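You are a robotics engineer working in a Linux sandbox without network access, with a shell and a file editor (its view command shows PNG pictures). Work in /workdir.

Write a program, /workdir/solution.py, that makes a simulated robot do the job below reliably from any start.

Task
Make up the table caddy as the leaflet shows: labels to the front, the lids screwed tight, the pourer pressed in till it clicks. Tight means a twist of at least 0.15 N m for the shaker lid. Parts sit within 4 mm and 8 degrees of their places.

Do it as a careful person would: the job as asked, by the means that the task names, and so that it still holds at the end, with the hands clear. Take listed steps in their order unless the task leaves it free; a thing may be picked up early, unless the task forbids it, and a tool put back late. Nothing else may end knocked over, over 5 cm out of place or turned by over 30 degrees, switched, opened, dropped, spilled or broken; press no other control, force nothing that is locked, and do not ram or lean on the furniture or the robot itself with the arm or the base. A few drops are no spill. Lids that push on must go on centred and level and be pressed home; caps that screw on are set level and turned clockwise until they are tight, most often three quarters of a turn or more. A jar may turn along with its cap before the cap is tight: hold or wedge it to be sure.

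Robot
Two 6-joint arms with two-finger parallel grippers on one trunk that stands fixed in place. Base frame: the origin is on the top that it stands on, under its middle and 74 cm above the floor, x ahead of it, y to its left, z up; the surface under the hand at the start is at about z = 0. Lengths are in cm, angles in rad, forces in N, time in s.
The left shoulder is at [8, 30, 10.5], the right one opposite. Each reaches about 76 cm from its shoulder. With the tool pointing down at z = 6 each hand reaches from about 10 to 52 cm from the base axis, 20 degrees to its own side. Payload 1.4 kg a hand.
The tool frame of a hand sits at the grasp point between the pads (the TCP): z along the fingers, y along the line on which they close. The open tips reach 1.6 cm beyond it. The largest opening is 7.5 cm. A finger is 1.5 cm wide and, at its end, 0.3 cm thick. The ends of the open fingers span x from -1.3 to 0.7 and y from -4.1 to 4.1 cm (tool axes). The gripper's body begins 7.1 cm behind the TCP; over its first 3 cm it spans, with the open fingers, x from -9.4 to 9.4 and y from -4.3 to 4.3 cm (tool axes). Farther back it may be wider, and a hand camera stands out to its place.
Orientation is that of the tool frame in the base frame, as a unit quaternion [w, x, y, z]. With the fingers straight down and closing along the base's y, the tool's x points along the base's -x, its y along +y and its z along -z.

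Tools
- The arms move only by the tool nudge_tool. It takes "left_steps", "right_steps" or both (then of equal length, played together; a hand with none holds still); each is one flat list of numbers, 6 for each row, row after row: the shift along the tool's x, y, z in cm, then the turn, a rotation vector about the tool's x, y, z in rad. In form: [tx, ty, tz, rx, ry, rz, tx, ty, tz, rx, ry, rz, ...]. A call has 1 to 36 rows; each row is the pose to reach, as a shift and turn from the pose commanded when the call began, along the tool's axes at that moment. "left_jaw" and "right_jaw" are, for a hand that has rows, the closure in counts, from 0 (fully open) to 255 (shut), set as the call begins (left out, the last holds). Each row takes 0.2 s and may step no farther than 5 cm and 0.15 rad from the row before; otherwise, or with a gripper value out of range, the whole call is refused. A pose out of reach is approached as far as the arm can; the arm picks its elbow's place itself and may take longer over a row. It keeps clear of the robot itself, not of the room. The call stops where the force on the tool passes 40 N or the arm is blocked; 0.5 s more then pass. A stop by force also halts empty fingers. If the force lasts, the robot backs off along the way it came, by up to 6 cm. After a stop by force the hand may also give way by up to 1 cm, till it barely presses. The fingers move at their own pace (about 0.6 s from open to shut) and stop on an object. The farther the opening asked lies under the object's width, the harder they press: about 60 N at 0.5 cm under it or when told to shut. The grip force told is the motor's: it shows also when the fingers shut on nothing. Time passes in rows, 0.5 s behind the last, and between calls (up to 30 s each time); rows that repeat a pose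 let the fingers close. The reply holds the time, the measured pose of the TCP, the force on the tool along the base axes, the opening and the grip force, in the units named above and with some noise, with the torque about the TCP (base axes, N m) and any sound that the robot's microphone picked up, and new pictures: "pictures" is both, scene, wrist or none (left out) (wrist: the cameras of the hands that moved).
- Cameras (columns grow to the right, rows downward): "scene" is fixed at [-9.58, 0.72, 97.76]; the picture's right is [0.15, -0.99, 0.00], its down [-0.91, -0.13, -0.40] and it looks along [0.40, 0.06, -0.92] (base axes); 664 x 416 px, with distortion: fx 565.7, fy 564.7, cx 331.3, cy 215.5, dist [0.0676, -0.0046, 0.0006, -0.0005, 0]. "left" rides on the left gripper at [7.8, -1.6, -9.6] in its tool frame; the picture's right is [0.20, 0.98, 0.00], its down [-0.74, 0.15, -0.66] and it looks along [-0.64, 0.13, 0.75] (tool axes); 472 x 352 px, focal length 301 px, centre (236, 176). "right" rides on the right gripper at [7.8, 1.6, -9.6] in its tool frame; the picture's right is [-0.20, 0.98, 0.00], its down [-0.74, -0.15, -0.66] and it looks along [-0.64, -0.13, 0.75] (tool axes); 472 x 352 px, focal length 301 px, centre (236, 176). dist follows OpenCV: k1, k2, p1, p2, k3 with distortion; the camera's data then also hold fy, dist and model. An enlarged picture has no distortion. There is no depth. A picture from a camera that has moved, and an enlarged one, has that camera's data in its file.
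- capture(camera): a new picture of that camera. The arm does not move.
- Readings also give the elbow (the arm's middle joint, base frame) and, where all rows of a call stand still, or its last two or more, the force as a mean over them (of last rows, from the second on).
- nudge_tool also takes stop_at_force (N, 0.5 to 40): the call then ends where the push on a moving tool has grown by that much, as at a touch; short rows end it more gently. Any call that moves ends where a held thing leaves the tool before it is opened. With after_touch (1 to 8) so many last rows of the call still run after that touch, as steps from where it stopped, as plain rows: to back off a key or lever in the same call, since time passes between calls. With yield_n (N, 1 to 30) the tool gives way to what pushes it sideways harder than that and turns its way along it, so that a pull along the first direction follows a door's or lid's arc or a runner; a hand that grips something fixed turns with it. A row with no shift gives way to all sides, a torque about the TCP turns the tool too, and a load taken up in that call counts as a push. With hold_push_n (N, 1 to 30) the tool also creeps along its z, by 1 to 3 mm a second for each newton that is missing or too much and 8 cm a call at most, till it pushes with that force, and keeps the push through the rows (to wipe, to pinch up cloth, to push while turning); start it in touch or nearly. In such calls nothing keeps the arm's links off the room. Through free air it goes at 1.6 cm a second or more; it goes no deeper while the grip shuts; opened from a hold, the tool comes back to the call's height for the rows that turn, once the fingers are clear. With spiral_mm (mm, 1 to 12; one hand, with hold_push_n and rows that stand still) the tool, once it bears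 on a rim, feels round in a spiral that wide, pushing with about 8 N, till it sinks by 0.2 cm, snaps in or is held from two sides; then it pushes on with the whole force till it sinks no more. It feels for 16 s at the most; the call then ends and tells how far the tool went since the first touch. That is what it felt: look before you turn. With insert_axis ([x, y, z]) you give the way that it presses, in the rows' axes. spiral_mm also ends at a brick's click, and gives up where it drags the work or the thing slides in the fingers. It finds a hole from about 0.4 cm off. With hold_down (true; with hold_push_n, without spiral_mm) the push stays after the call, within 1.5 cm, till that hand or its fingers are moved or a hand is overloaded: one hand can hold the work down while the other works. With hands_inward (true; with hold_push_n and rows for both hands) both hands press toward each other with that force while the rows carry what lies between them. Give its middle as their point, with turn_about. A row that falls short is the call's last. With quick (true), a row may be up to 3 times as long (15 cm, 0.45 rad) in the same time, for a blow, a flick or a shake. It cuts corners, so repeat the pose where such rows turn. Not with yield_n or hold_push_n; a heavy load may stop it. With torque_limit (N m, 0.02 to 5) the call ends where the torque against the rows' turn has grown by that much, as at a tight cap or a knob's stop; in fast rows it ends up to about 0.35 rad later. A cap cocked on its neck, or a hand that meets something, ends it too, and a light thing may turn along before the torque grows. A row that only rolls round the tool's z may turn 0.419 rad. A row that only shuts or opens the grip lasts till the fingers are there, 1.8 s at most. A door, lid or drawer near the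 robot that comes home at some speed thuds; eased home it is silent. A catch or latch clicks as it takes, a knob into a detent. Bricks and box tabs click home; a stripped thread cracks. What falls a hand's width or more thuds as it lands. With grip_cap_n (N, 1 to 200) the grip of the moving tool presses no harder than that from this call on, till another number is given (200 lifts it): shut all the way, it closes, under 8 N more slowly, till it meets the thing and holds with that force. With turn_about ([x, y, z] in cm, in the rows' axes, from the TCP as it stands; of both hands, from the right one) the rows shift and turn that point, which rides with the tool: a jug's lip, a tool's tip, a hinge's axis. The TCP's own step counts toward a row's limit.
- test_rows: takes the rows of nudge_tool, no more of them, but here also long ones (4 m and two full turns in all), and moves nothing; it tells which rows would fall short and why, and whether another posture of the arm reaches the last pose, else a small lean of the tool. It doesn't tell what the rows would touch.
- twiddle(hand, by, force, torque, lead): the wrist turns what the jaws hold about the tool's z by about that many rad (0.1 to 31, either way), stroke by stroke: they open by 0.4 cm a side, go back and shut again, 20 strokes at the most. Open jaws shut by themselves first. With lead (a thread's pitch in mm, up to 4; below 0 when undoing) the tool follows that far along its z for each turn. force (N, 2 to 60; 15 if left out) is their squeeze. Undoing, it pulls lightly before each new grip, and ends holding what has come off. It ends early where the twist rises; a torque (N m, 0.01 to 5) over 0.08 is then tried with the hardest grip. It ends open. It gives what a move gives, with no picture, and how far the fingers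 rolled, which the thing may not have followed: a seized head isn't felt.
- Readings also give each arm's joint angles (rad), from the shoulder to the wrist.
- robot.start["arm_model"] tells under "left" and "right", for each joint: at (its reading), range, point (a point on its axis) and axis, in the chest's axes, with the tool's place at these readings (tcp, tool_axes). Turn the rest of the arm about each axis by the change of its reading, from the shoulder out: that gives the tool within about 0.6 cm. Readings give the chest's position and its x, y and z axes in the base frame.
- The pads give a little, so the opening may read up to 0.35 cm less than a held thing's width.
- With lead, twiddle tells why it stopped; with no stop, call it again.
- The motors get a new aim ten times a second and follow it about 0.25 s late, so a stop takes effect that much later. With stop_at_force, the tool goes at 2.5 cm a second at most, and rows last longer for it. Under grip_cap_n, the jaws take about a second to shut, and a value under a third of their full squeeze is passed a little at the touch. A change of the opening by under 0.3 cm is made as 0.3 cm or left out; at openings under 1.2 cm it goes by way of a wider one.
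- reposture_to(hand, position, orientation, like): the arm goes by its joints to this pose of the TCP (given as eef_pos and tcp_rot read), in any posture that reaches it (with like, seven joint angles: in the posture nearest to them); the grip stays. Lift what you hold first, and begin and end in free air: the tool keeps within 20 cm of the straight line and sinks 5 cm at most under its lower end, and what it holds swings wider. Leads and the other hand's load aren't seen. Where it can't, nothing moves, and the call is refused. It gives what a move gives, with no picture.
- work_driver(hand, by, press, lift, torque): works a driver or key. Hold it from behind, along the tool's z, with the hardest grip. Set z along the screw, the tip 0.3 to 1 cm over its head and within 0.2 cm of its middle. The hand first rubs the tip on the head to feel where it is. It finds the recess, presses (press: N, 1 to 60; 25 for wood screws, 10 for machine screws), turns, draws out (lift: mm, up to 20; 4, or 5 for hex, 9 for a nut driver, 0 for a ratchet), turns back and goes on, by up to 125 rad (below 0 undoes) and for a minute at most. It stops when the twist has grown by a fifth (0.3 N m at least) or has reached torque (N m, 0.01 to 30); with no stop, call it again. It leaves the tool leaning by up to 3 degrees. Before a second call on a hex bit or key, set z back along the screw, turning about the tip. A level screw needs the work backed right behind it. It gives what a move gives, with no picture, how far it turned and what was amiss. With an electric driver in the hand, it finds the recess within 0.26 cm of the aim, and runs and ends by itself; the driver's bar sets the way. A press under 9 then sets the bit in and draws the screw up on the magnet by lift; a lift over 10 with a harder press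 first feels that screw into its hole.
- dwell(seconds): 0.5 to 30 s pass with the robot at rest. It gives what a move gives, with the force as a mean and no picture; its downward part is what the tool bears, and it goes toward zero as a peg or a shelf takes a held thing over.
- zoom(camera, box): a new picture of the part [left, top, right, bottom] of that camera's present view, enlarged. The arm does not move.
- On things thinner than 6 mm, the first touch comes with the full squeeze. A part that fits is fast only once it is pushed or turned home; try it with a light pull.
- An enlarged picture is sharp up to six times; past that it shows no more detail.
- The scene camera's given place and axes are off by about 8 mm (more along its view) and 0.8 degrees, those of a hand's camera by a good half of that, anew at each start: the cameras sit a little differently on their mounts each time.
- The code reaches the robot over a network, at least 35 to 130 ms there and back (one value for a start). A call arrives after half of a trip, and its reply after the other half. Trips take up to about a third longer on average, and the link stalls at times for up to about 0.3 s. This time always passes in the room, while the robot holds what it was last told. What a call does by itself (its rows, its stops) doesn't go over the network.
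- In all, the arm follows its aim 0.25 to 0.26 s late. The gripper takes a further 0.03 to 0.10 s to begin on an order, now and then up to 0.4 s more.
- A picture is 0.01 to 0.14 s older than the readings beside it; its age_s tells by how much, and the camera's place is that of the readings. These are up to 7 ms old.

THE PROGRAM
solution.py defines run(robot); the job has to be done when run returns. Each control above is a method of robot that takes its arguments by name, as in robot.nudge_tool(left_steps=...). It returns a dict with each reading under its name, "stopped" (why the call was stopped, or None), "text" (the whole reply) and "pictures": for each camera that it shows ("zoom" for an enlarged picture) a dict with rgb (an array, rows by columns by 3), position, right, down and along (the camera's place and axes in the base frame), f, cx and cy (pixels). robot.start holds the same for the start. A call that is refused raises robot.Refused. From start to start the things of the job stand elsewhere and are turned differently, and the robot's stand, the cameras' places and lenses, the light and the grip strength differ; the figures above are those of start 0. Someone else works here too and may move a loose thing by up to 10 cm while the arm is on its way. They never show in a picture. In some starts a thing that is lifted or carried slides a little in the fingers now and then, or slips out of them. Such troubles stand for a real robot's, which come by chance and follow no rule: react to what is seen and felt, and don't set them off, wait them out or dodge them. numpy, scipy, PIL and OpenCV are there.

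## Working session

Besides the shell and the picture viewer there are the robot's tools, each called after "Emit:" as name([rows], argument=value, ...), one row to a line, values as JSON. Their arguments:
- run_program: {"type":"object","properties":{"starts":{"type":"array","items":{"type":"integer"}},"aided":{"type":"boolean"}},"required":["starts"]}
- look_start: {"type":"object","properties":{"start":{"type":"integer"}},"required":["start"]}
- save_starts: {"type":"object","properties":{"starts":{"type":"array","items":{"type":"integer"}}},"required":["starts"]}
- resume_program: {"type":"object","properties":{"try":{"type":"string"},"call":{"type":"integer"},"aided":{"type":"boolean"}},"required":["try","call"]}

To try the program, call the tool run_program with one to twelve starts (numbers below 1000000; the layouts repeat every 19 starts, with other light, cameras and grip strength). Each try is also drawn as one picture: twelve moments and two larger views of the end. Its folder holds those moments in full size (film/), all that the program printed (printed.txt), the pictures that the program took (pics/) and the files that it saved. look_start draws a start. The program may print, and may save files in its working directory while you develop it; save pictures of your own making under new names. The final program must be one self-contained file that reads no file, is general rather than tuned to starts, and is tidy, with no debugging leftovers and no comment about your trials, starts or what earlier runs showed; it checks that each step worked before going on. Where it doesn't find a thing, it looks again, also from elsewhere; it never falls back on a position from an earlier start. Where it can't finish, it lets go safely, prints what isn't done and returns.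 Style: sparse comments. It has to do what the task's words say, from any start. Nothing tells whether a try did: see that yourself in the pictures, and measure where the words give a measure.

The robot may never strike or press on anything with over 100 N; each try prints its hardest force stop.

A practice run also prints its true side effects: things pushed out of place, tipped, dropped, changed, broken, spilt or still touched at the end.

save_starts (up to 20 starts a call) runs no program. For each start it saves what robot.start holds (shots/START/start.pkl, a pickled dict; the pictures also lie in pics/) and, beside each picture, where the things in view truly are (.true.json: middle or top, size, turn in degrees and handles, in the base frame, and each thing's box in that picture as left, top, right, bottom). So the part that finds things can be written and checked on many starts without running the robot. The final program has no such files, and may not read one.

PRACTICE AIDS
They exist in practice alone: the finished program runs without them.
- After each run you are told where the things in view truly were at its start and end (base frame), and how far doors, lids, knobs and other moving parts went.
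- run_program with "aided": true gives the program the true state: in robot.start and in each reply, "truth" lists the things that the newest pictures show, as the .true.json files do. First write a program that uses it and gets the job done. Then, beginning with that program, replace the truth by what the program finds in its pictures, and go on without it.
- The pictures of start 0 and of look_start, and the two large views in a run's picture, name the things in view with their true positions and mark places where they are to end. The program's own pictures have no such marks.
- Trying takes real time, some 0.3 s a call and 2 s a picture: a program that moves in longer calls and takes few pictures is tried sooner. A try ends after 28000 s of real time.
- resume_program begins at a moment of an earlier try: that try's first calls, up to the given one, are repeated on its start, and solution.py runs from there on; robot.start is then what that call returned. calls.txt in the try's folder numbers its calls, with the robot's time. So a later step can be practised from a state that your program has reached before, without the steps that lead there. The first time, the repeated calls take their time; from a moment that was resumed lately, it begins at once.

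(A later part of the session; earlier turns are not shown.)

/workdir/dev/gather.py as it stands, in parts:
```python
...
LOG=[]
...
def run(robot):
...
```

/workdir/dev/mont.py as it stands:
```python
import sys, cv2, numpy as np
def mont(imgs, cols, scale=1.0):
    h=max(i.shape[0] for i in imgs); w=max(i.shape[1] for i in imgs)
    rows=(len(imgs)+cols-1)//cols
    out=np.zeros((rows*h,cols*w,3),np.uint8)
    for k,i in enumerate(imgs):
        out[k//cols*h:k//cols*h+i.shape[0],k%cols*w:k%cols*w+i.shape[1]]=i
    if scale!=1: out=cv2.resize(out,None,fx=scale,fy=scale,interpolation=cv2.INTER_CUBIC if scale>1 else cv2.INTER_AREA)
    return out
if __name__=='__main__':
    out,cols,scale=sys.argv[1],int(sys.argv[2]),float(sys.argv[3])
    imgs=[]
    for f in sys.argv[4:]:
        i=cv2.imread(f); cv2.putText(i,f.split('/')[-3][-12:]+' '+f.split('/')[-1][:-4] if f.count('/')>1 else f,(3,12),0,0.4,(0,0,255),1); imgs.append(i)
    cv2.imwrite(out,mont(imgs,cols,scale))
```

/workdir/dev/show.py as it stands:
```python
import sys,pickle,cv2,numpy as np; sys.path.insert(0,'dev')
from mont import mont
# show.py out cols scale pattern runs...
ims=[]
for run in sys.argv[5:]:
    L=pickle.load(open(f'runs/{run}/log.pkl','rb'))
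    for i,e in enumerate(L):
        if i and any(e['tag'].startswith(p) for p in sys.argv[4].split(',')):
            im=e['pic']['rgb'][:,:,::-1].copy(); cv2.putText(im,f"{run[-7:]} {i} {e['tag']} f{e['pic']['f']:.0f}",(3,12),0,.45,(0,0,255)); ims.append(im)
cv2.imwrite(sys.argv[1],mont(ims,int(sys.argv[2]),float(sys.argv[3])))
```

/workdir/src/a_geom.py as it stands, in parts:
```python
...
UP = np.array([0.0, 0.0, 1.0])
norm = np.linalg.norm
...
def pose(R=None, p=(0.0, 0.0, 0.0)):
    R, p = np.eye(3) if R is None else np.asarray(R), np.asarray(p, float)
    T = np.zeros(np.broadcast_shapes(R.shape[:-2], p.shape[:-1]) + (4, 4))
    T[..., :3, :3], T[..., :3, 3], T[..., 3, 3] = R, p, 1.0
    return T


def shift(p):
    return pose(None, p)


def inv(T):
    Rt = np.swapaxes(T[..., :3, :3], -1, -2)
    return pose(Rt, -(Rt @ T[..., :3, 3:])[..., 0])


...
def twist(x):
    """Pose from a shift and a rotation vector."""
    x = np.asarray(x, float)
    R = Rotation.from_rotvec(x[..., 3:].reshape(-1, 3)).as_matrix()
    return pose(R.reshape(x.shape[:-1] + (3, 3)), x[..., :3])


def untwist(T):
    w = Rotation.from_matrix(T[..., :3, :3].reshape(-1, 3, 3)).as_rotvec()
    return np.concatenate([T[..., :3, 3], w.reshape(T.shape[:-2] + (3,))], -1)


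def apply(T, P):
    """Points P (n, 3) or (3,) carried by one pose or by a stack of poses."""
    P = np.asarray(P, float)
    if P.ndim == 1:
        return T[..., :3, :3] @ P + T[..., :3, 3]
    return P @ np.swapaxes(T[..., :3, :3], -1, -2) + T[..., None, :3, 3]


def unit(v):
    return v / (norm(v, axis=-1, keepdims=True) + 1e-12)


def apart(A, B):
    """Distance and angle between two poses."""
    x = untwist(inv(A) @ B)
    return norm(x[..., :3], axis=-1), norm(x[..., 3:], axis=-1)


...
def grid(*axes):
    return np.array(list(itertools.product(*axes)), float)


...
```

```bash
cd /workdir
cat > src/b_vision.py <<'E'
from a_geom import *  # BUILD
from scipy.spatial import ConvexHull


# ---------------------------------------------------------------- shapes

def loft(rings, n=32):
    """Corners of a body with rounded-square sections, each given as (height, half width[, corner radius])."""
    a = (np.arange(n) + 0.5) * 2 * np.pi / n
    way = np.c_[np.cos(a), np.sin(a)]
    out = []
    for z, half, *corner in rings:
        r = corner[0] if corner else half
        out.append(np.c_[np.sign(way) * (half - r) + way * r, np.full(n, z)])
    return np.concatenate(out)


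def block(lo, hi):
    return grid(*zip(lo, hi))


def faces_of(corners):
    return np.unique(ConvexHull(corners).equations.round(5), axis=0)


def hidden(P, eye, faces, slack=0.03):
    """Whether a convex body lies between the points and the eye."""
    depth = P @ faces[:, :3].T + faces[:, 3] + slack
    rate = (eye - P) @ faces[:, :3].T
    t = -depth / np.where(np.abs(rate) < 1e-9, 1e-9, rate)
    enter = np.where(rate <= -1e-9, t, 0.0).max(1)
    leave = np.where(rate > -1e-9, t, 1.0).min(1)
    return np.maximum(enter, 0) < np.minimum(leave, 1)


class Shape:
    """The edges that a thing shows in a picture, as sample points, and the convex bodies that hide them."""

    def __init__(self, step):
        self.step, self.bodies = step, []
        self.P, self.D, self.N = np.zeros((0, 3)), np.zeros((0, 3)), np.zeros((0, 2, 3))
        self.crease, self.weight = np.zeros(0, bool), np.zeros(0)

    def edge(self, a, b, normals, crease, weight):
        a, b = np.asarray(a, float), np.asarray(b, float)
        n = max(1, round(norm(b - a) / self.step))
        self.P = np.r_[self.P, a + np.outer((np.arange(n) + 0.5) / n, b - a)]
        self.D = np.r_[self.D, np.tile(unit(b - a), (n, 1))]
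        self.N = np.r_[self.N, np.tile(normals, (n, 1, 1))]
        self.crease = np.r_[self.crease, [crease] * n]
        self.weight = np.r_[self.weight, [weight * min(1.0, norm(b - a) / self.step)] * n]

    def line(self, points, closed=True, facing=(0, 0, 0), weight=1.0):
        points = list(points)
        for a, b in zip(points, points[1:] + points[:closed]):
            self.edge(a, b, np.array([facing, facing], float), True, weight)
        return self

    def body(self, corners, opaque=True, weight=1.0, crease=0.5):
        hull = ConvexHull(corners)
        for i, others in enumerate(hull.neighbors):
            for k, j in enumerate(others):
                normals = hull.equations[[i, j], :3]
                bend = np.arccos(min(1.0, normals[0] @ normals[1]))
                if i < j and bend > 0.01:
                    self.edge(*corners[np.delete(hull.simplices[i], k)], normals, bend > crease, weight)
        return self.screen(corners) if opaque else self

    def screen(self, corners):
        self.bodies.append(faces_of(corners))
        return self

    def facing(self, eye):
        front = ((eye[..., None, :] - self.P)[..., None, :] * self.N).sum(-1) >= 0
        return np.where(self.crease, front.any(-1), front[..., 0] != front[..., 1])

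    def seen(self, eye):
        index = np.flatnonzero(self.facing(eye))
        for faces in self.bodies:
            index = index[~hidden(self.P[index], eye, faces)]
        return index


# ---------------------------------------------------------------- pictures

class Shot:
    """A picture, the pose of its camera, and what is known to stand in its way."""

    def __init__(self, picture, T):
        self.rgb, self.T = np.asarray(picture["rgb"]), T
        self.f, self.c = float(picture["f"]), np.array([picture["cx"], picture["cy"]]) - 0.5
        self.size = np.array(self.rgb.shape[1::-1])
        self.smooth = cv2.GaussianBlur(self.rgb.astype(np.float32), (0, 0), 0.7)
        self.covered = np.zeros(self.rgb.shape[:2], np.uint8)
        self.screens, self.cache = [], {}

    @property
    def eye(self):
        return self.T[:3, 3]

    def pixels(self, Q):
        return Q[..., :2] / np.maximum(Q[..., 2:], 0.5) * self.f + self.c

    def project(self, P):
        return self.pixels(apply(inv(self.T), P))

    def rays(self, uv):
        return unit(np.c_[(uv - self.c) / self.f, np.ones(len(uv))] @ self.T[:3, :3].T)

    def at(self, image, uv):
        i = np.clip(np.rint(uv), 0, self.size - 1).astype(int)
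        return image[i[..., 1], i[..., 0]]

    def sample(self, image, uv):
        uv = uv.astype(np.float32)
        return cv2.remap(image, uv[..., 0], uv[..., 1], cv2.INTER_LINEAR, borderMode=cv2.BORDER_REPLICATE)

    def open_at(self, uv):
        return ((uv > 2) & (uv < self.size - 3)).all(-1) & (self.at(self.covered, uv) == 0)

    def cover(self, corners, grow):
        """Marks the outline of a convex body, given in the camera's frame, as hidden."""
        corners = corners[corners[:, 2] > 0.5]
        hull = cv2.convexHull(np.clip(self.pixels(corners), -9000, 9000).astype(np.int32))
        cv2.fillConvexPoly(self.covered, hull, 1)
        cv2.polylines(self.covered, [hull], True, 1, max(1, int(2 * grow * self.f)))

    def clear(self, P, but=None):
        free = np.ones(len(P), bool)
        for owner, T, faces in self.screens:
            if owner is not but:
                free &= ~hidden(apply(inv(T), P), apply(inv(T), self.eye), faces, 0.0)
        return free

    def edge_maps(self, blur):
        """For twelve directions, how clearly an edge runs across them near each pixel."""
        if "edges" not in self.cache:
            image = np.log(self.smooth + 20)
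            gx, gy = cv2.Sobel(image, -1, 1, 0) / 8, cv2.Sobel(image, -1, 0, 1) / 8
            xx, xy, yy = (gx * gx).sum(2), (gx * gy).sum(2), (gy * gy).sum(2)
            maps = []
            for c, s in zip(np.cos(np.arange(12) * np.pi / 12).tolist(), np.sin(np.arange(12) * np.pi / 12).tolist()):
                energy = np.maximum(c * c * xx + 2 * c * s * xy + s * s * yy, 0)
                maps.append(np.sqrt(energy) / (np.sqrt(energy) + 0.04) * (energy / (xx + yy + 1e-9)) ** 3)
            self.cache["edges"] = maps
        if blur not in self.cache:
            disc = cv2.getStructuringElement(cv2.MORPH_ELLIPSE, (2 * blur + 1,) * 2)
            maps = np.array([cv2.GaussianBlur(cv2.dilate(m, disc), (0, 0), blur) for m in self.cache["edges"]])
            self.cache[blur] = ((maps - 0.8 * maps.mean(0)) * (self.covered == 0)).astype(np.float16)
        return self.cache[blur]

    def edges_across(self, uv, normal, reach):
        """Offsets and strengths of the edges met along each normal."""
        steps = np.arange(-reach - 1, reach + 1.01, 0.5)
        line = uv[:, None] + normal[:, None] * steps[:, None]
        along = (normal[:, ::-1] * (-1, 1))[:, None]
        profile = sum(self.sample(self.smooth, line + k * along) for k in (-2, -1, 0, 1, 2)) / 5
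        slope = norm(profile[:, 2:] - profile[:, :-2], axis=2)
        a, b, c = slope[:, :-2], slope[:, 1:-1], slope[:, 2:]
        peak = (b >= a) & (b > c)
        contrast = peak * b / (profile[:, 2:-2].mean(2) + 20)
        return steps[2:-2] + peak * 0.25 * (a - c) / np.minimum(a - 2 * b + c, -1e-9), contrast / (contrast + 0.04)


def image_normals(Q, D):
    t = unit(D[..., :2] * Q[..., 2:] - Q[..., :2] * D[..., 2:])
    return t[..., ::-1] * (-1, 1)


def edge_scores(shape, poses, shot, blur, most=120):
    """For many poses at once: the summed agreement with the picture's edges, and the amount in view."""
    maps, M = shot.edge_maps(blur), inv(shot.T) @ poses
    eyes = inv(M)[:, :3, 3]
    index = shape.seen(eyes.mean(0)) if eyes.std(0).max() < 6 else np.flatnonzero(shape.crease)
    total = shape.weight[index].sum()
    index = index[::len(index) // most + 1]
    weight = shape.weight[index] * total / max(shape.weight[index].sum(), 1e-9)
    score, amount = [], []
    for part in np.array_split(M, len(M) // 2000 + 1):
        Q = apply(part, shape.P[index])
        uv, n = shot.pixels(Q), image_normals(Q, shape.D[index] @ np.swapaxes(part[:, :3, :3], 1, 2))
        w = shot.open_at(uv) * (Q[..., 2] > 1) * weight
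        i = np.clip(np.rint(uv), 0, shot.size - 1).astype(int)
        way = np.rint(np.arctan2(n[..., 1], n[..., 0]) * 12 / np.pi).astype(int) % 12
        score.append((maps[way, i[..., 1], i[..., 0]] * w).sum(1))
        amount.append(w.sum(1))
    return np.concatenate(score), np.concatenate(amount)


@dataclass
class Fit:
    T: np.ndarray
    score: float = 0.0
    amount: float = 0.0
    info: np.ndarray = field(default_factory=lambda: np.zeros((6, 6)))

    @property
    def support(self):
        return self.score / max(self.amount, 1e-9)


def stiffness(*sigmas):
    return np.diag(1.0 / np.square(sigmas))


def fit_edges(shape, T, shots, prior, widths=(4, 3, 2, 1.4, 1, 0.8), play=0.0, anchor=None, owner=None):
    """Draws a shape's pose onto the edges in the shots.

    prior is the information that holds it to the anchor pose; each shot may be off sideways by about play.
    """
    anchor = T if anchor is None else anchor
    size = 6 + 2 * len(shots)
    slips, result = np.zeros(size - 6), Fit(T)
    hold = np.zeros((size, size))
    hold[:6, :6] = prior
    hold[6:, 6:] = np.diag(np.repeat([(norm(s.eye - T[:3, 3]) / s.f / max(play, 1e-4)) ** 2 for s in shots], 2))
    for width in widths:
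        rows = []
        for k, shot in enumerate(shots):
            M = inv(shot.T) @ T
            index = shape.seen(inv(M)[:3, 3])
            Q = apply(M, shape.P[index])
            uv = shot.pixels(Q) + slips[2 * k:2 * k + 2]
            keep = shot.open_at(uv) & (Q[:, 2] > 1) & shot.clear(apply(T, shape.P[index]), owner)
            if keep.sum() < 4:
                continue
            index, Q, uv = index[keep], Q[keep], uv[keep]
            n = image_normals(Q, shape.D[index] @ M[:3, :3].T)
            g = (shot.f / Q[:, 2:] * np.c_[n, -(n * Q[:, :2]).sum(1) / Q[:, 2]]) @ M[:3, :3]
            J = np.zeros((len(n), size))
            J[:, :6], J[:, 6 + 2 * k:8 + 2 * k] = np.c_[g, np.cross(shape.P[index], g)], n
            rows.append((J, *shot.edges_across(uv, n, int(3 * width) + 1), shape.weight[index]))
        if not rows:
            return Fit(T)
        J, offset, strength, weight = (np.concatenate(part) for part in zip(*rows))
        away, x = np.r_[untwist(inv(anchor) @ T), slips], np.zeros(size)
        for _ in range(4):
            w = strength * np.exp(-0.5 * ((offset - (J @ x)[:, None]) / width) ** 2)
            best = w.argmax(1)[:, None]
            w, miss = np.take_along_axis(w, best, 1)[:, 0], np.take_along_axis(offset, best, 1)[:, 0]
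            H = J.T @ (J * (weight * w * w)[:, None]) / width ** 2
            x = np.linalg.solve(H + hold, J.T @ (weight * w * w * miss) / width ** 2 - hold @ away)
        T, slips = T @ twist(x[:6]), slips + x[6:]
        result = Fit(T, float(weight @ w), float(weight.sum()), H[:6, :6])
    return result


def sweep(shape, T, shot, reach):
    """Poses of the shape, near T, that suit a shot whose camera may point wrongly by up to reach (rad)."""
    centre = apply(inv(shot.T) @ T, shape.P.mean(0))
    aim = twist(np.r_[0, 0, 0, unit(np.cross(UP, centre)) * np.arccos(unit(centre)[2])])
    poses, step = T[None], 5 / shot.f
    for blur, turns, rolls, depths in ((3, np.arange(-reach, reach + step, step), (-0.07, 0, 0.07), (0,)),
                                       (1, np.arange(-3, 4) * 0.4 * step, (-0.03, 0, 0.03), (-1, 0, 1))):
        moves = shot.T @ aim @ twist(grid([0], [0], depths, turns, turns, rolls)) @ inv(shot.T @ aim)
        picked = []
        for start in poses:
            tried = moves @ start
            picked += list(tried[distinct(tried[:, :3, 3], edge_scores(shape, tried, shot, blur)[0], 1.0,
                                          4 if len(poses) == 1 else 1)])
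        poses = np.array(picked)
    return poses


def distinct(points, scores, gap, count):
    """Indices of the best-scoring points that lie at least gap apart."""
    scores, out = np.array(scores, float), []
    while len(out) < count and np.isfinite(scores).any():
        out.append(int(np.nanargmax(scores)))
        scores[norm(points - points[out[-1]], axis=1) < gap] = -np.inf
    return out
E
cat > src/c_shapes.py <<'E'
from b_vision import *  # BUILD


# ---------------------------------------------------------------- the things

POCKETS = {"cheese": 11.7, "chilli": 3.9, "oregano": -3.9, "oil": -11.7}
POCKET_X, POCKET_HALF, CADDY_FLOOR, CADDY_TOP = -1.4, 2.43, 0.8, 3.0
SLOT = np.array([3.76, 0.0, 4.58])


def rectangle(x, y, z, dx, dy):
    return [(x - dx, y - dy, z), (x + dx, y - dy, z), (x + dx, y + dy, z), (x - dx, y + dy, z)]


def caddy_shape():
    shape, half, ridge = Shape(0.7), POCKET_HALF, SLOT[2]
    section = [(-5, 0), (-5, CADDY_TOP), (2.4, CADDY_TOP), (2.4, ridge), (5, ridge), (5, 0)]
    for x, z in section:
        shape.line([(x, -15.5, z), (x, 15.5, z)], closed=False)
    for y in (-15.5, 15.5):
        shape.line([(x, y, z) for x, z in section])
    for y in POCKETS.values():
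        shape.line(rectangle(POCKET_X, y, CADDY_TOP, half, half))
        shape.line(rectangle(POCKET_X, y, CADDY_FLOOR, half, half))
        shape.line([(-5, y + dy, z) for z, dy, _ in rectangle(1.75, 0, 0, 0.85, 2.63)], facing=(-1, 0, 0))
    shape.line(rectangle(*SLOT, 0.29, 1.08))
    walls = [-15.5] + sorted(y + s * half for y in POCKETS.values() for s in (-1, 1)) + [15.5]
    for a, b in zip(walls[::2], walls[1::2]):
        shape.screen(block((-5, a, 0), (5, b, CADDY_TOP)))
    for x0, x1, top in ((-5, 5, CADDY_FLOOR), (-5, POCKET_X - half, CADDY_TOP), (POCKET_X + half, 5, CADDY_TOP),
                        (2.4, 5, ridge)):
        shape.screen(block((x0, -15.5, 0), (x1, 15.5, top)))
    return shape


CADDY = caddy_shape()


def finger_corners(opening):
    """Corners of convex pieces that enclose the fingers and the palm, in the tool frame."""
    profile = [(1.62, -0.8, 0.3), (-1.5, -3.6, 0.8), (-4.0, -6.3, 1.75), (-6.0, -10.2, 2.7), (-7.2, -10.2, 2.7)]
    pieces = [block((-10, -opening / 2 - 2.7, -9), (0.9, opening / 2 + 2.7, -6.5))]
    for s, pair in itertools.product((-1, 1), zip(profile, profile[1:])):
        pieces.append(np.array([(x, s * (opening / 2 + y), z) for z, back, thick in pair
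                                for x in (back, 0.75) for y in (0, thick)]))
    return pieces
E
cat > dev/common.py <<'E'
import sys,pickle,glob,time; sys.path[:0]=['/workdir/src','/workdir/dev']
from c_shapes import *
from mont import mont
np.set_printoptions(precision=2,suppress=True,linewidth=200)
RUNS=sorted(glob.glob('/workdir/runs/00[67]_start*'),key=lambda s:int(s.split('start')[1]))
def quat(q): return Rotation.from_quat([q[1],q[2],q[3],q[0]]).as_matrix()
def read_pose(r,h): return pose(quat(r[h+'_tcp_rot']),r[h+'_eef_pos'])
def cam_pose(p): return pose(Rotation.from_matrix(np.c_[p['right'],p['down'],p['along']]).as_matrix(),p['position'])
def draw(shot,items,sc=1,im=None):
    if im is None: im=cv2.resize(shot.rgb[:,:,::-1],None,fx=sc,fy=sc,interpolation=cv2.INTER_CUBIC)
    for shape,T,*col in items:
        i=shape.seen(apply(inv(T),shot.eye)); P=apply(T,shape.P[i]); uv=shot.project(P); ok=shot.open_at(uv)&(apply(inv(shot.T),P)[:,2]>1)
        for p in uv[ok]: cv2.circle(im,tuple(np.round(((p+.5)*sc-.5)*16).astype(int).tolist()),10,col[0] if col else (255,0,255),-1,cv2.LINE_AA,4)
    return im
E
cat > dev/c1.py <<'E'
from common import *
from multiprocessing import Pool
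def one(run):
    L=pickle.load(open(run+'/log.pkl','rb')); c=[t['centre'] for t in L[0]['things'] if t['name']=='table caddy'][0]; Tc=shift([c[0],c[1],0]); out=[]
    for i,e in enumerate(L):
        if i==0 or e['tag'] not in('cal','finger'): continue
        h=e['h']; mount=inv(read_pose(e['r'],h))@cam_pose(e['pic']); s=Shot(e['pic'],cam_pose(e['pic']))
        for p in finger_corners(e['r'][h+'_opening']): s.cover(apply(inv(mount),p),0.05)
        if e['tag']=='finger' and e['r'][h+'_opening']>1: continue
        fits=[fit_edges(CADDY,T,[s],stiffness(2,2,2,.1,.1,.1)) for T in sweep(CADDY,Tc,s,0.16)]; f=max(fits,key=lambda f:f.score)
        out.append(dict(i=i,h=h,fit=f,true=Tc@inv(f.T)@s.T,given=s.T,Tc=Tc,path=e['path'],read=read_pose(e['r'],h)))
    print(run[-8:],' '.join('%.0f/%.2f'%(o['fit'].amount,o['fit'].support) for o in out),flush=True)
    return run,out
cv2.setNumThreads(1)
with Pool(2) as p: pickle.dump(dict(p.map(one,RUNS)),open('/workdir/v/c1.pkl','wb'))
E
export OMP_NUM_THREADS=1 OPENBLAS_NUM_THREADS=1; time python3 dev/c1.py
```

```text
7_start3 460/0.85 435/0.85 502/0.79 448/0.78 317/0.82 443/0.77 459/0.81 390/0.80 347/0.79 409/0.73 401/0.83 291/0.75 408/0.76 332/0.67 420/0.81 460/0.76 344/0.83 431/0.72 276/0.74 355/0.72 420/0.77 442/0.83 419/0.85 250/0.52
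7_start0 432/0.85 449/0.81 411/0.84 466/0.82 488/0.80 461/0.78 334/0.85 496/0.84 482/0.84 295/0.80 514/0.80 273/0.77 420/0.71 366/0.82 419/0.81 421/0.80 426/0.83 488/0.74 464/0.78 461/0.76 439/0.79 433/0.77 383/0.72 262/0.70
7_start5 467/0.79 503/0.77 491/0.78 456/0.76 432/0.79 499/0.79 404/0.76 305/0.69 353/0.76 437/0.83 385/0.58 283/0.77 246/0.76 472/0.73 443/0.80 402/0.83 379/0.75 381/0.81 399/0.81 382/0.77 427/0.78 451/0.80 392/0.76 294/0.80
7_start1 403/0.75 422/0.85 426/0.87 370/0.78 444/0.80 456/0.85 306/0.73 307/0.77 417/0.80 450/0.81 373/0.85 280/0.84 367/0.74 521/0.80 386/0.79 476/0.74 459/0.81 498/0.84 459/0.76 427/0.85 414/0.78 444/0.82 317/0.75 294/0.77
7_start6 352/0.86 488/0.81 427/0.84 377/0.78 387/0.84 478/0.78 425/0.72 374/0.75 373/0.75 351/0.79 397/0.83 289/0.63 347/0.75 420/0.81 515/0.74 346/0.76 281/0.70 420/0.77 469/0.78 382/0.76 359/0.70 347/0.79 376/0.80 263/0.76
7_start9 408/0.77 367/0.76 314/0.70 359/0.78 502/0.78 386/0.71 369/0.70 365/0.79 351/0.75 452/0.68 479/0.80 291/0.77 357/0.85 370/0.79 422/0.84 422/0.75 434/0.83 394/0.80 286/0.82 339/0.80 410/0.79 281/0.81 432/0.77 316/0.45
7_start7 362/0.76 356/0.83 356/0.81 330/0.72 379/0.81 493/0.84 460/0.76 308/0.79 397/0.76 446/0.78 267/0.71 269/0.79 431/0.64 376/0.78 482/0.74 432/0.70 321/0.78 377/0.78 448/0.60 470/0.75 474/0.74 415/0.76 332/0.73 300/0.76
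_start10 360/0.77 417/0.82 420/0.73 363/0.79 509/0.79 475/0.83 386/0.81 348/0.81 379/0.84 454/0.64 309/0.72 292/0.81 440/0.75 417/0.77 435/0.81 506/0.84 414/0.76 366/0.82 311/0.75 430/0.78 355/0.80 312/0.72 387/0.76 305/0.57
_start11 408/0.81 385/0.79 347/0.78 358/0.81 367/0.86 344/0.81 500/0.77 447/0.75 392/0.74 287/0.84 478/0.78 279/0.81 488/0.82 366/0.76 464/0.82 400/0.79 444/0.80 434/0.83 405/0.86 382/0.78 431/0.73 421/0.77 416/0.77 296/0.79
_start13 366/0.83 489/0.77 446/0.69 416/0.79 459/0.82 420/0.80 355/0.77 509/0.80 458/0.83 383/0.75 405/0.82 216/0.81 410/0.74 413/0.76 348/0.71 282/0.74 427/0.77 372/0.82 397/0.78 410/0.78 451/0.82 482/0.74 449/0.73 206/0.24
_start12 496/0.80 460/0.86 457/0.63 366/0.86 430/0.82 455/0.84 433/0.85 357/0.80 438/0.80 417/0.87 462/0.82 287/0.83 374/0.73 434/0.79 445/0.78 311/0.77 347/0.73 473/0.74 465/0.73 451/0.84 409/0.82 360/0.78 382/0.77 281/0.77
_start15 431/0.73 451/0.79 493/0.79 459/0.78 393/0.49 318/0.35 406/0.82 398/0.71 408/0.77 476/0.71 283/0.68 161/0.76 464/0.85 460/0.85 444/0.87 398/0.80 436/0.77 285/0.77 401/0.77 468/0.84 480/0.77 432/0.78 333/0.82 306/0.83
_start17 461/0.82 331/0.73 347/0.78 463/0.74 458/0.82 379/0.77 373/0.77 464/0.77 431/0.70 405/0.77 323/0.75 255/0.77 454/0.80 452/0.80 489/0.85 410/0.76 462/0.81 362/0.78 316/0.71 430/0.77 406/0.80 402/0.80 393/0.79 294/0.76
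_start18 480/0.82 452/0.83 306/0.59 340/0.79 380/0.77 351/0.72 436/0.80 317/0.81 331/0.74 462/0.80 480/0.76 290/0.81 371/0.84 371/0.82 471/0.84 438/0.76 466/0.86 395/0.87 474/0.79 460/0.86 354/0.85 459/0.85 476/0.76 235/0.79
real	0m38.370s
user	1m4.621s
sys	0m2.478s
```

```bash
cd /workdir && ls -la . src dev runs | head -100 && cat src/a_geom.py
```

```text
.:
total 52
drwxr-xr-x  9 agent agent  4096 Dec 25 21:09 .
drwxr-xr-x 22 root  root   4096 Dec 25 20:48 ..
drwxr-xr-x  2 agent agent  4096 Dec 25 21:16 dev
drwxr-xr-x  2 agent agent  4096 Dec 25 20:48 pics
drwxr-xr-x 21 agent agent  4096 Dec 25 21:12 runs
drwxr-xr-x 21 agent agent  4096 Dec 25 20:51 shots
-rw-r--r--  1 agent agent 11752 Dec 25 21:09 solution.py
drwxr-xr-x  2 agent agent  4096 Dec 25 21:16 src
drwxr-xr-x  3 agent agent  4096 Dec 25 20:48 start0
drwxr-xr-x  2 agent agent  4096 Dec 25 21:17 v

dev:
total 92
drwxr-xr-x 2 agent agent 4096 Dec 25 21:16 .
drwxr-xr-x 9 agent agent 4096 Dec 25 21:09 ..
-rw-r--r-- 1 agent agent 1042 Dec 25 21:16 c1.py
-rw-r--r-- 1 agent agent 1000 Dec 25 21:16 common.py
-rw-r--r-- 1 agent agent 2919 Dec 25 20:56 exp1_body.py
-rw-r--r-- 1 agent agent 1078 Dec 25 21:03 exp2.py
-rw-r--r-- 1 agent agent 1360 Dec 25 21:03 exp2_body.py
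-rw-r--r-- 1 agent agent 6074 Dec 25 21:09 gather.py
-rw-r--r-- 1 agent agent 1906 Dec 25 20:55 kin.py
-rw-r--r-- 1 agent agent 1716 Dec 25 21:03 kin2.py
-rw-r--r-- 1 agent agent  696 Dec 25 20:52 lay.py
-rw-r--r-- 1 agent agent  782 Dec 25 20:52 mont.py
-rw-r--r-- 1 agent agent  539 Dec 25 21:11 show.py
-rw-r--r-- 1 agent agent  511 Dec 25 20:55 t1.py
-rw-r--r-- 1 agent agent  746 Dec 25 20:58 t2.py
-rw-r--r-- 1 agent agent 1897 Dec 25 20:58 t3.py
-rw-r--r-- 1 agent agent 1366 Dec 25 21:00 t4.py
-rw-r--r-- 1 agent agent 1370 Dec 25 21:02 t5.py
-rw-r--r-- 1 agent agent 2002 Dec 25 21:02 t6.py
-rw-r--r-- 1 agent agent 1464 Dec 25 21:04 t7.py
-rw-r--r-- 1 agent agent 5803 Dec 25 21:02 trk.py

runs:
total 84
drwxr-xr-x 21 agent agent 4096 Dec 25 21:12 .
drwxr-xr-x  9 agent agent 4096 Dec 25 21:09 ..
drwxr-xr-x  3 agent agent 4096 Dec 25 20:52 002_start1
drwxr-xr-x  4 agent agent 4096 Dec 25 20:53 003_start14
drwxr-xr-x  4 agent agent 4096 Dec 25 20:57 004_start0
drwxr-xr-x  4 agent agent 4096 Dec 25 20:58 004_start4
drwxr-xr-x  4 agent agent 4096 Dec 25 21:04 005_start14
drwxr-xr-x  4 agent agent 4096 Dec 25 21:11 006_start13
drwxr-xr-x  4 agent agent 4096 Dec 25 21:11 006_start18
drwxr-xr-x  4 agent agent 4096 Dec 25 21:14 007_start0
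drwxr-xr-x  4 agent agent 4096 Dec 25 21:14 007_start1
drwxr-xr-x  4 agent agent 4096 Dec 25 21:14 007_start10
drwxr-xr-x  4 agent agent 4096 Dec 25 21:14 007_start11
drwxr-xr-x  4 agent agent 4096 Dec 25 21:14 007_start12
drwxr-xr-x  4 agent agent 4096 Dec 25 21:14 007_start15
drwxr-xr-x  4 agent agent 4096 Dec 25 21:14 007_start17
drwxr-xr-x  4 agent agent 4096 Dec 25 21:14 007_start3
drwxr-xr-x  4 agent agent 4096 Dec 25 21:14 007_start5
drwxr-xr-x  4 agent agent 4096 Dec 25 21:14 007_start6
drwxr-xr-x  4 agent agent 4096 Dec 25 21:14 007_start7
drwxr-xr-x  4 agent agent 4096 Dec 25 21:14 007_start9

src:
total 32
drwxr-xr-x 2 agent agent  4096 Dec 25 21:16 .
drwxr-xr-x 9 agent agent  4096 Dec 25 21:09 ..
-rw-r--r-- 1 agent agent  5678 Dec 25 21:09 a_geom.py
-rw-r--r-- 1 agent agent 12152 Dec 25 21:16 b_vision.py
-rw-r--r-- 1 agent agent  2114 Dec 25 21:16 c_shapes.py
"""Makes up the table caddy with two arms, guided by their hand cameras. Lengths in cm, angles in rad."""
import itertools
from dataclasses import dataclass, field

import cv2
import numpy as np
from scipy.spatial.transform import Rotation

UP = np.array([0.0, 0.0, 1.0])
norm = np.linalg.norm


class Trouble(Exception):
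    """A step did not work; it may be tried afresh."""


# ---------------------------------------------------------------- poses

def pose(R=None, p=(0.0, 0.0, 0.0)):
    R, p = np.eye(3) if R is None else np.asarray(R), np.asarray(p, float)
    T = np.zeros(np.broadcast_shapes(R.shape[:-2], p.shape[:-1]) + (4, 4))
    T[..., :3, :3], T[..., :3, 3], T[..., 3, 3] = R, p, 1.0
    return T


def shift(p):
    return pose(None, p)


def inv(T):
    Rt = np.swapaxes(T[..., :3, :3], -1, -2)
    return pose(Rt, -(Rt @ T[..., :3, 3:])[..., 0])


def rot(axis, angle):
    angle = np.asarray(angle, float)
    R = np.zeros(angle.shape + (3, 3))
    j, k = (axis + 1) % 3, (axis + 2) % 3
    R[..., axis, axis] = 1.0
    R[..., j, j] = R[..., k, k] = np.cos(angle)
    R[..., k, j], R[..., j, k] = np.sin(angle), -np.sin(angle)
    return R


def spin(axis, angle):
    return pose(rot(axis, angle))


def twist(x):
    """Pose from a shift and a rotation vector."""
    x = np.asarray(x, float)
    R = Rotation.from_rotvec(x[..., 3:].reshape(-1, 3)).as_matrix()
    return pose(R.reshape(x.shape[:-1] + (3, 3)), x[..., :3])


def untwist(T):
    w = Rotation.from_matrix(T[..., :3, :3].reshape(-1, 3, 3)).as_rotvec()
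    return np.concatenate([T[..., :3, 3], w.reshape(T.shape[:-2] + (3,))], -1)


def apply(T, P):
    """Points P (n, 3) or (3,) carried by one pose or by a stack of poses."""
    P = np.asarray(P, float)
    if P.ndim == 1:
        return T[..., :3, :3] @ P + T[..., :3, 3]
    return P @ np.swapaxes(T[..., :3, :3], -1, -2) + T[..., None, :3, 3]


def unit(v):
    return v / (norm(v, axis=-1, keepdims=True) + 1e-12)


def apart(A, B):
    """Distance and angle between two poses."""
    x = untwist(inv(A) @ B)
    return norm(x[..., :3], axis=-1), norm(x[..., 3:], axis=-1)


def between(A, B, fractions):
    return A @ twist(np.outer(fractions, untwist(inv(A) @ B)))


def grid(*axes):
    return np.array(list(itertools.product(*axes)), float)


def wrap(angle, period=2 * np.pi):
    return (angle + period / 2) % period - period / 2


# ---------------------------------------------------------------- kinematics

SIDES = {"left": 1.0, "right": -1.0}
AXES = (2, 1, 1, 1, 0, 2)
LINKS = np.array([[0, 0, 0], [2, 0, 10.5], [0, 0, 26.4], [24.5, 0, 6], [0, 0, -7.4], [0, 0, 0]], float)
FLANGE = pose(np.diag([-1.0, 1.0, -1.0]), (-4.4, 0.0, -16.63))
LOWER = np.array([-2.2, -1.45, -1.15, -3.05, -1.45, -2.03])
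UPPER = np.array([2.2, 2.0, 1.42, -0.05, 1.45, 2.03])


def forward(q):
    """Tool pose, joint points and joint axes in the frame of the arm's foot."""
    R = np.broadcast_to(np.eye(3), q.shape[:-1] + (3, 3))
    p, points, axes = np.zeros(q.shape[:-1] + (3,)), [], []
    for i in range(6):
        p = p + R @ LINKS[i]
        points.append(p)
        axes.append(R[..., AXES[i]])
        R = R @ rot(AXES[i], q[..., i])
    return pose(R, p) @ FLANGE, np.stack(points, -2), np.stack(axes, -2)


def backward(T):
    """Elbow-up joint angles for a tool pose; NaN where it is out of reach."""
    W = T @ inv(FLANGE)
    p = W[..., :3, 3]
    turn = np.arctan2(p[..., 1], p[..., 0])
    N = rot(2, -turn) @ W[..., :3, :3]
    pitch = np.arctan2(N[..., 0, 2], N[..., 2, 2])
    r = np.hypot(p[..., 0], p[..., 1]) - LINKS[4, 2] * np.sin(pitch) - LINKS[1, 0]
    z = p[..., 2] - LINKS[4, 2] * np.cos(pitch) - LINKS[1, 2]
    upper, fore = norm(LINKS[2]), norm(LINKS[3])
    with np.errstate(invalid="ignore"):
        bend = np.arccos((r * r + z * z - upper ** 2 - fore ** 2) / (2 * upper * fore))
    shoulder = np.arctan2(r, z) - np.arctan2(fore * np.sin(bend), upper + fore * np.cos(bend))
    elbow = bend - np.arctan2(LINKS[3, 0], LINKS[3, 2])
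    return np.stack([turn, shoulder, elbow, pitch - shoulder - elbow,
                     -np.arcsin(np.clip(N[..., 1, 2], -1, 1)), np.arctan2(N[..., 1, 0], N[..., 1, 1])], -1)


def gravity_torques(q):
    T, p, axes = forward(q)
    centres = np.stack([p[..., 1, :], (p[..., 1, :] + p[..., 2, :]) / 2, (p[..., 2, :] + p[..., 3, :]) / 2,
                        p[..., 4, :], p[..., 5, :], apply(T, (-4.0, 0.0, -10.0))], -2)
    weight = 0.0981 * np.array([0.2, 1.47, 1.0, 0.47, 0.4, 0.9])[:, None]
    beyond = np.cumsum((weight * centres)[..., ::-1, :], -2)[..., ::-1, :] - np.cumsum(weight[::-1], 0)[::-1] * p
    return (np.cross(beyond, -UP) * axes).sum(-1)


def room_to_limits(q):
    return np.nan_to_num(np.minimum(q - LOWER, UPPER - q).min(-1), nan=-1.0)


def hand_spheres(side, opening):
    """Spheres (x, y, z, radius) that fill the fingers, the gripper's body and the camera, in the tool frame."""
    profile = [(1.45, -0.8, 0.3), (0.7, -1.5, 0.4), (0.0, -2.1, 0.5), (-1.0, -3.0, 0.7), (-2.0, -4.0, 1.0),
               (-3.0, -5.1, 1.35), (-4.0, -6.3, 1.7), (-5.0, -8.0, 2.15), (-6.3, -10.3, 2.7)]
    out = []
    for z, back, thick in profile:
        r = thick / 2
        for x in np.linspace(back + r, 0.75 - r, int((0.75 - back) / (0.9 + r)) + 2):
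            out += [(x, s * (opening / 2 + r), z, r) for s in (-1, 1)]
    out += [(x, y, -7.9, 1.35) for x in (-8.9, -6.7, -4.4, -2.3, -0.5) for y in (-3.4, -1.1, 1.1, 3.4)]
    out += [(-4.4, 0, -11, 3.3), (-4.4, 0, -14, 3.3), (-8.4, 0, -10.3, 1.8), (8.5, -1.7 * side, -10.5, 2.2)]
    out += [(x, -0.17 * (x + 1.5) * side, -11.8 + 0.1 * x, 0.9) for x in (0.0, 1.7, 3.4, 5.1)]
    return np.array(out)
```

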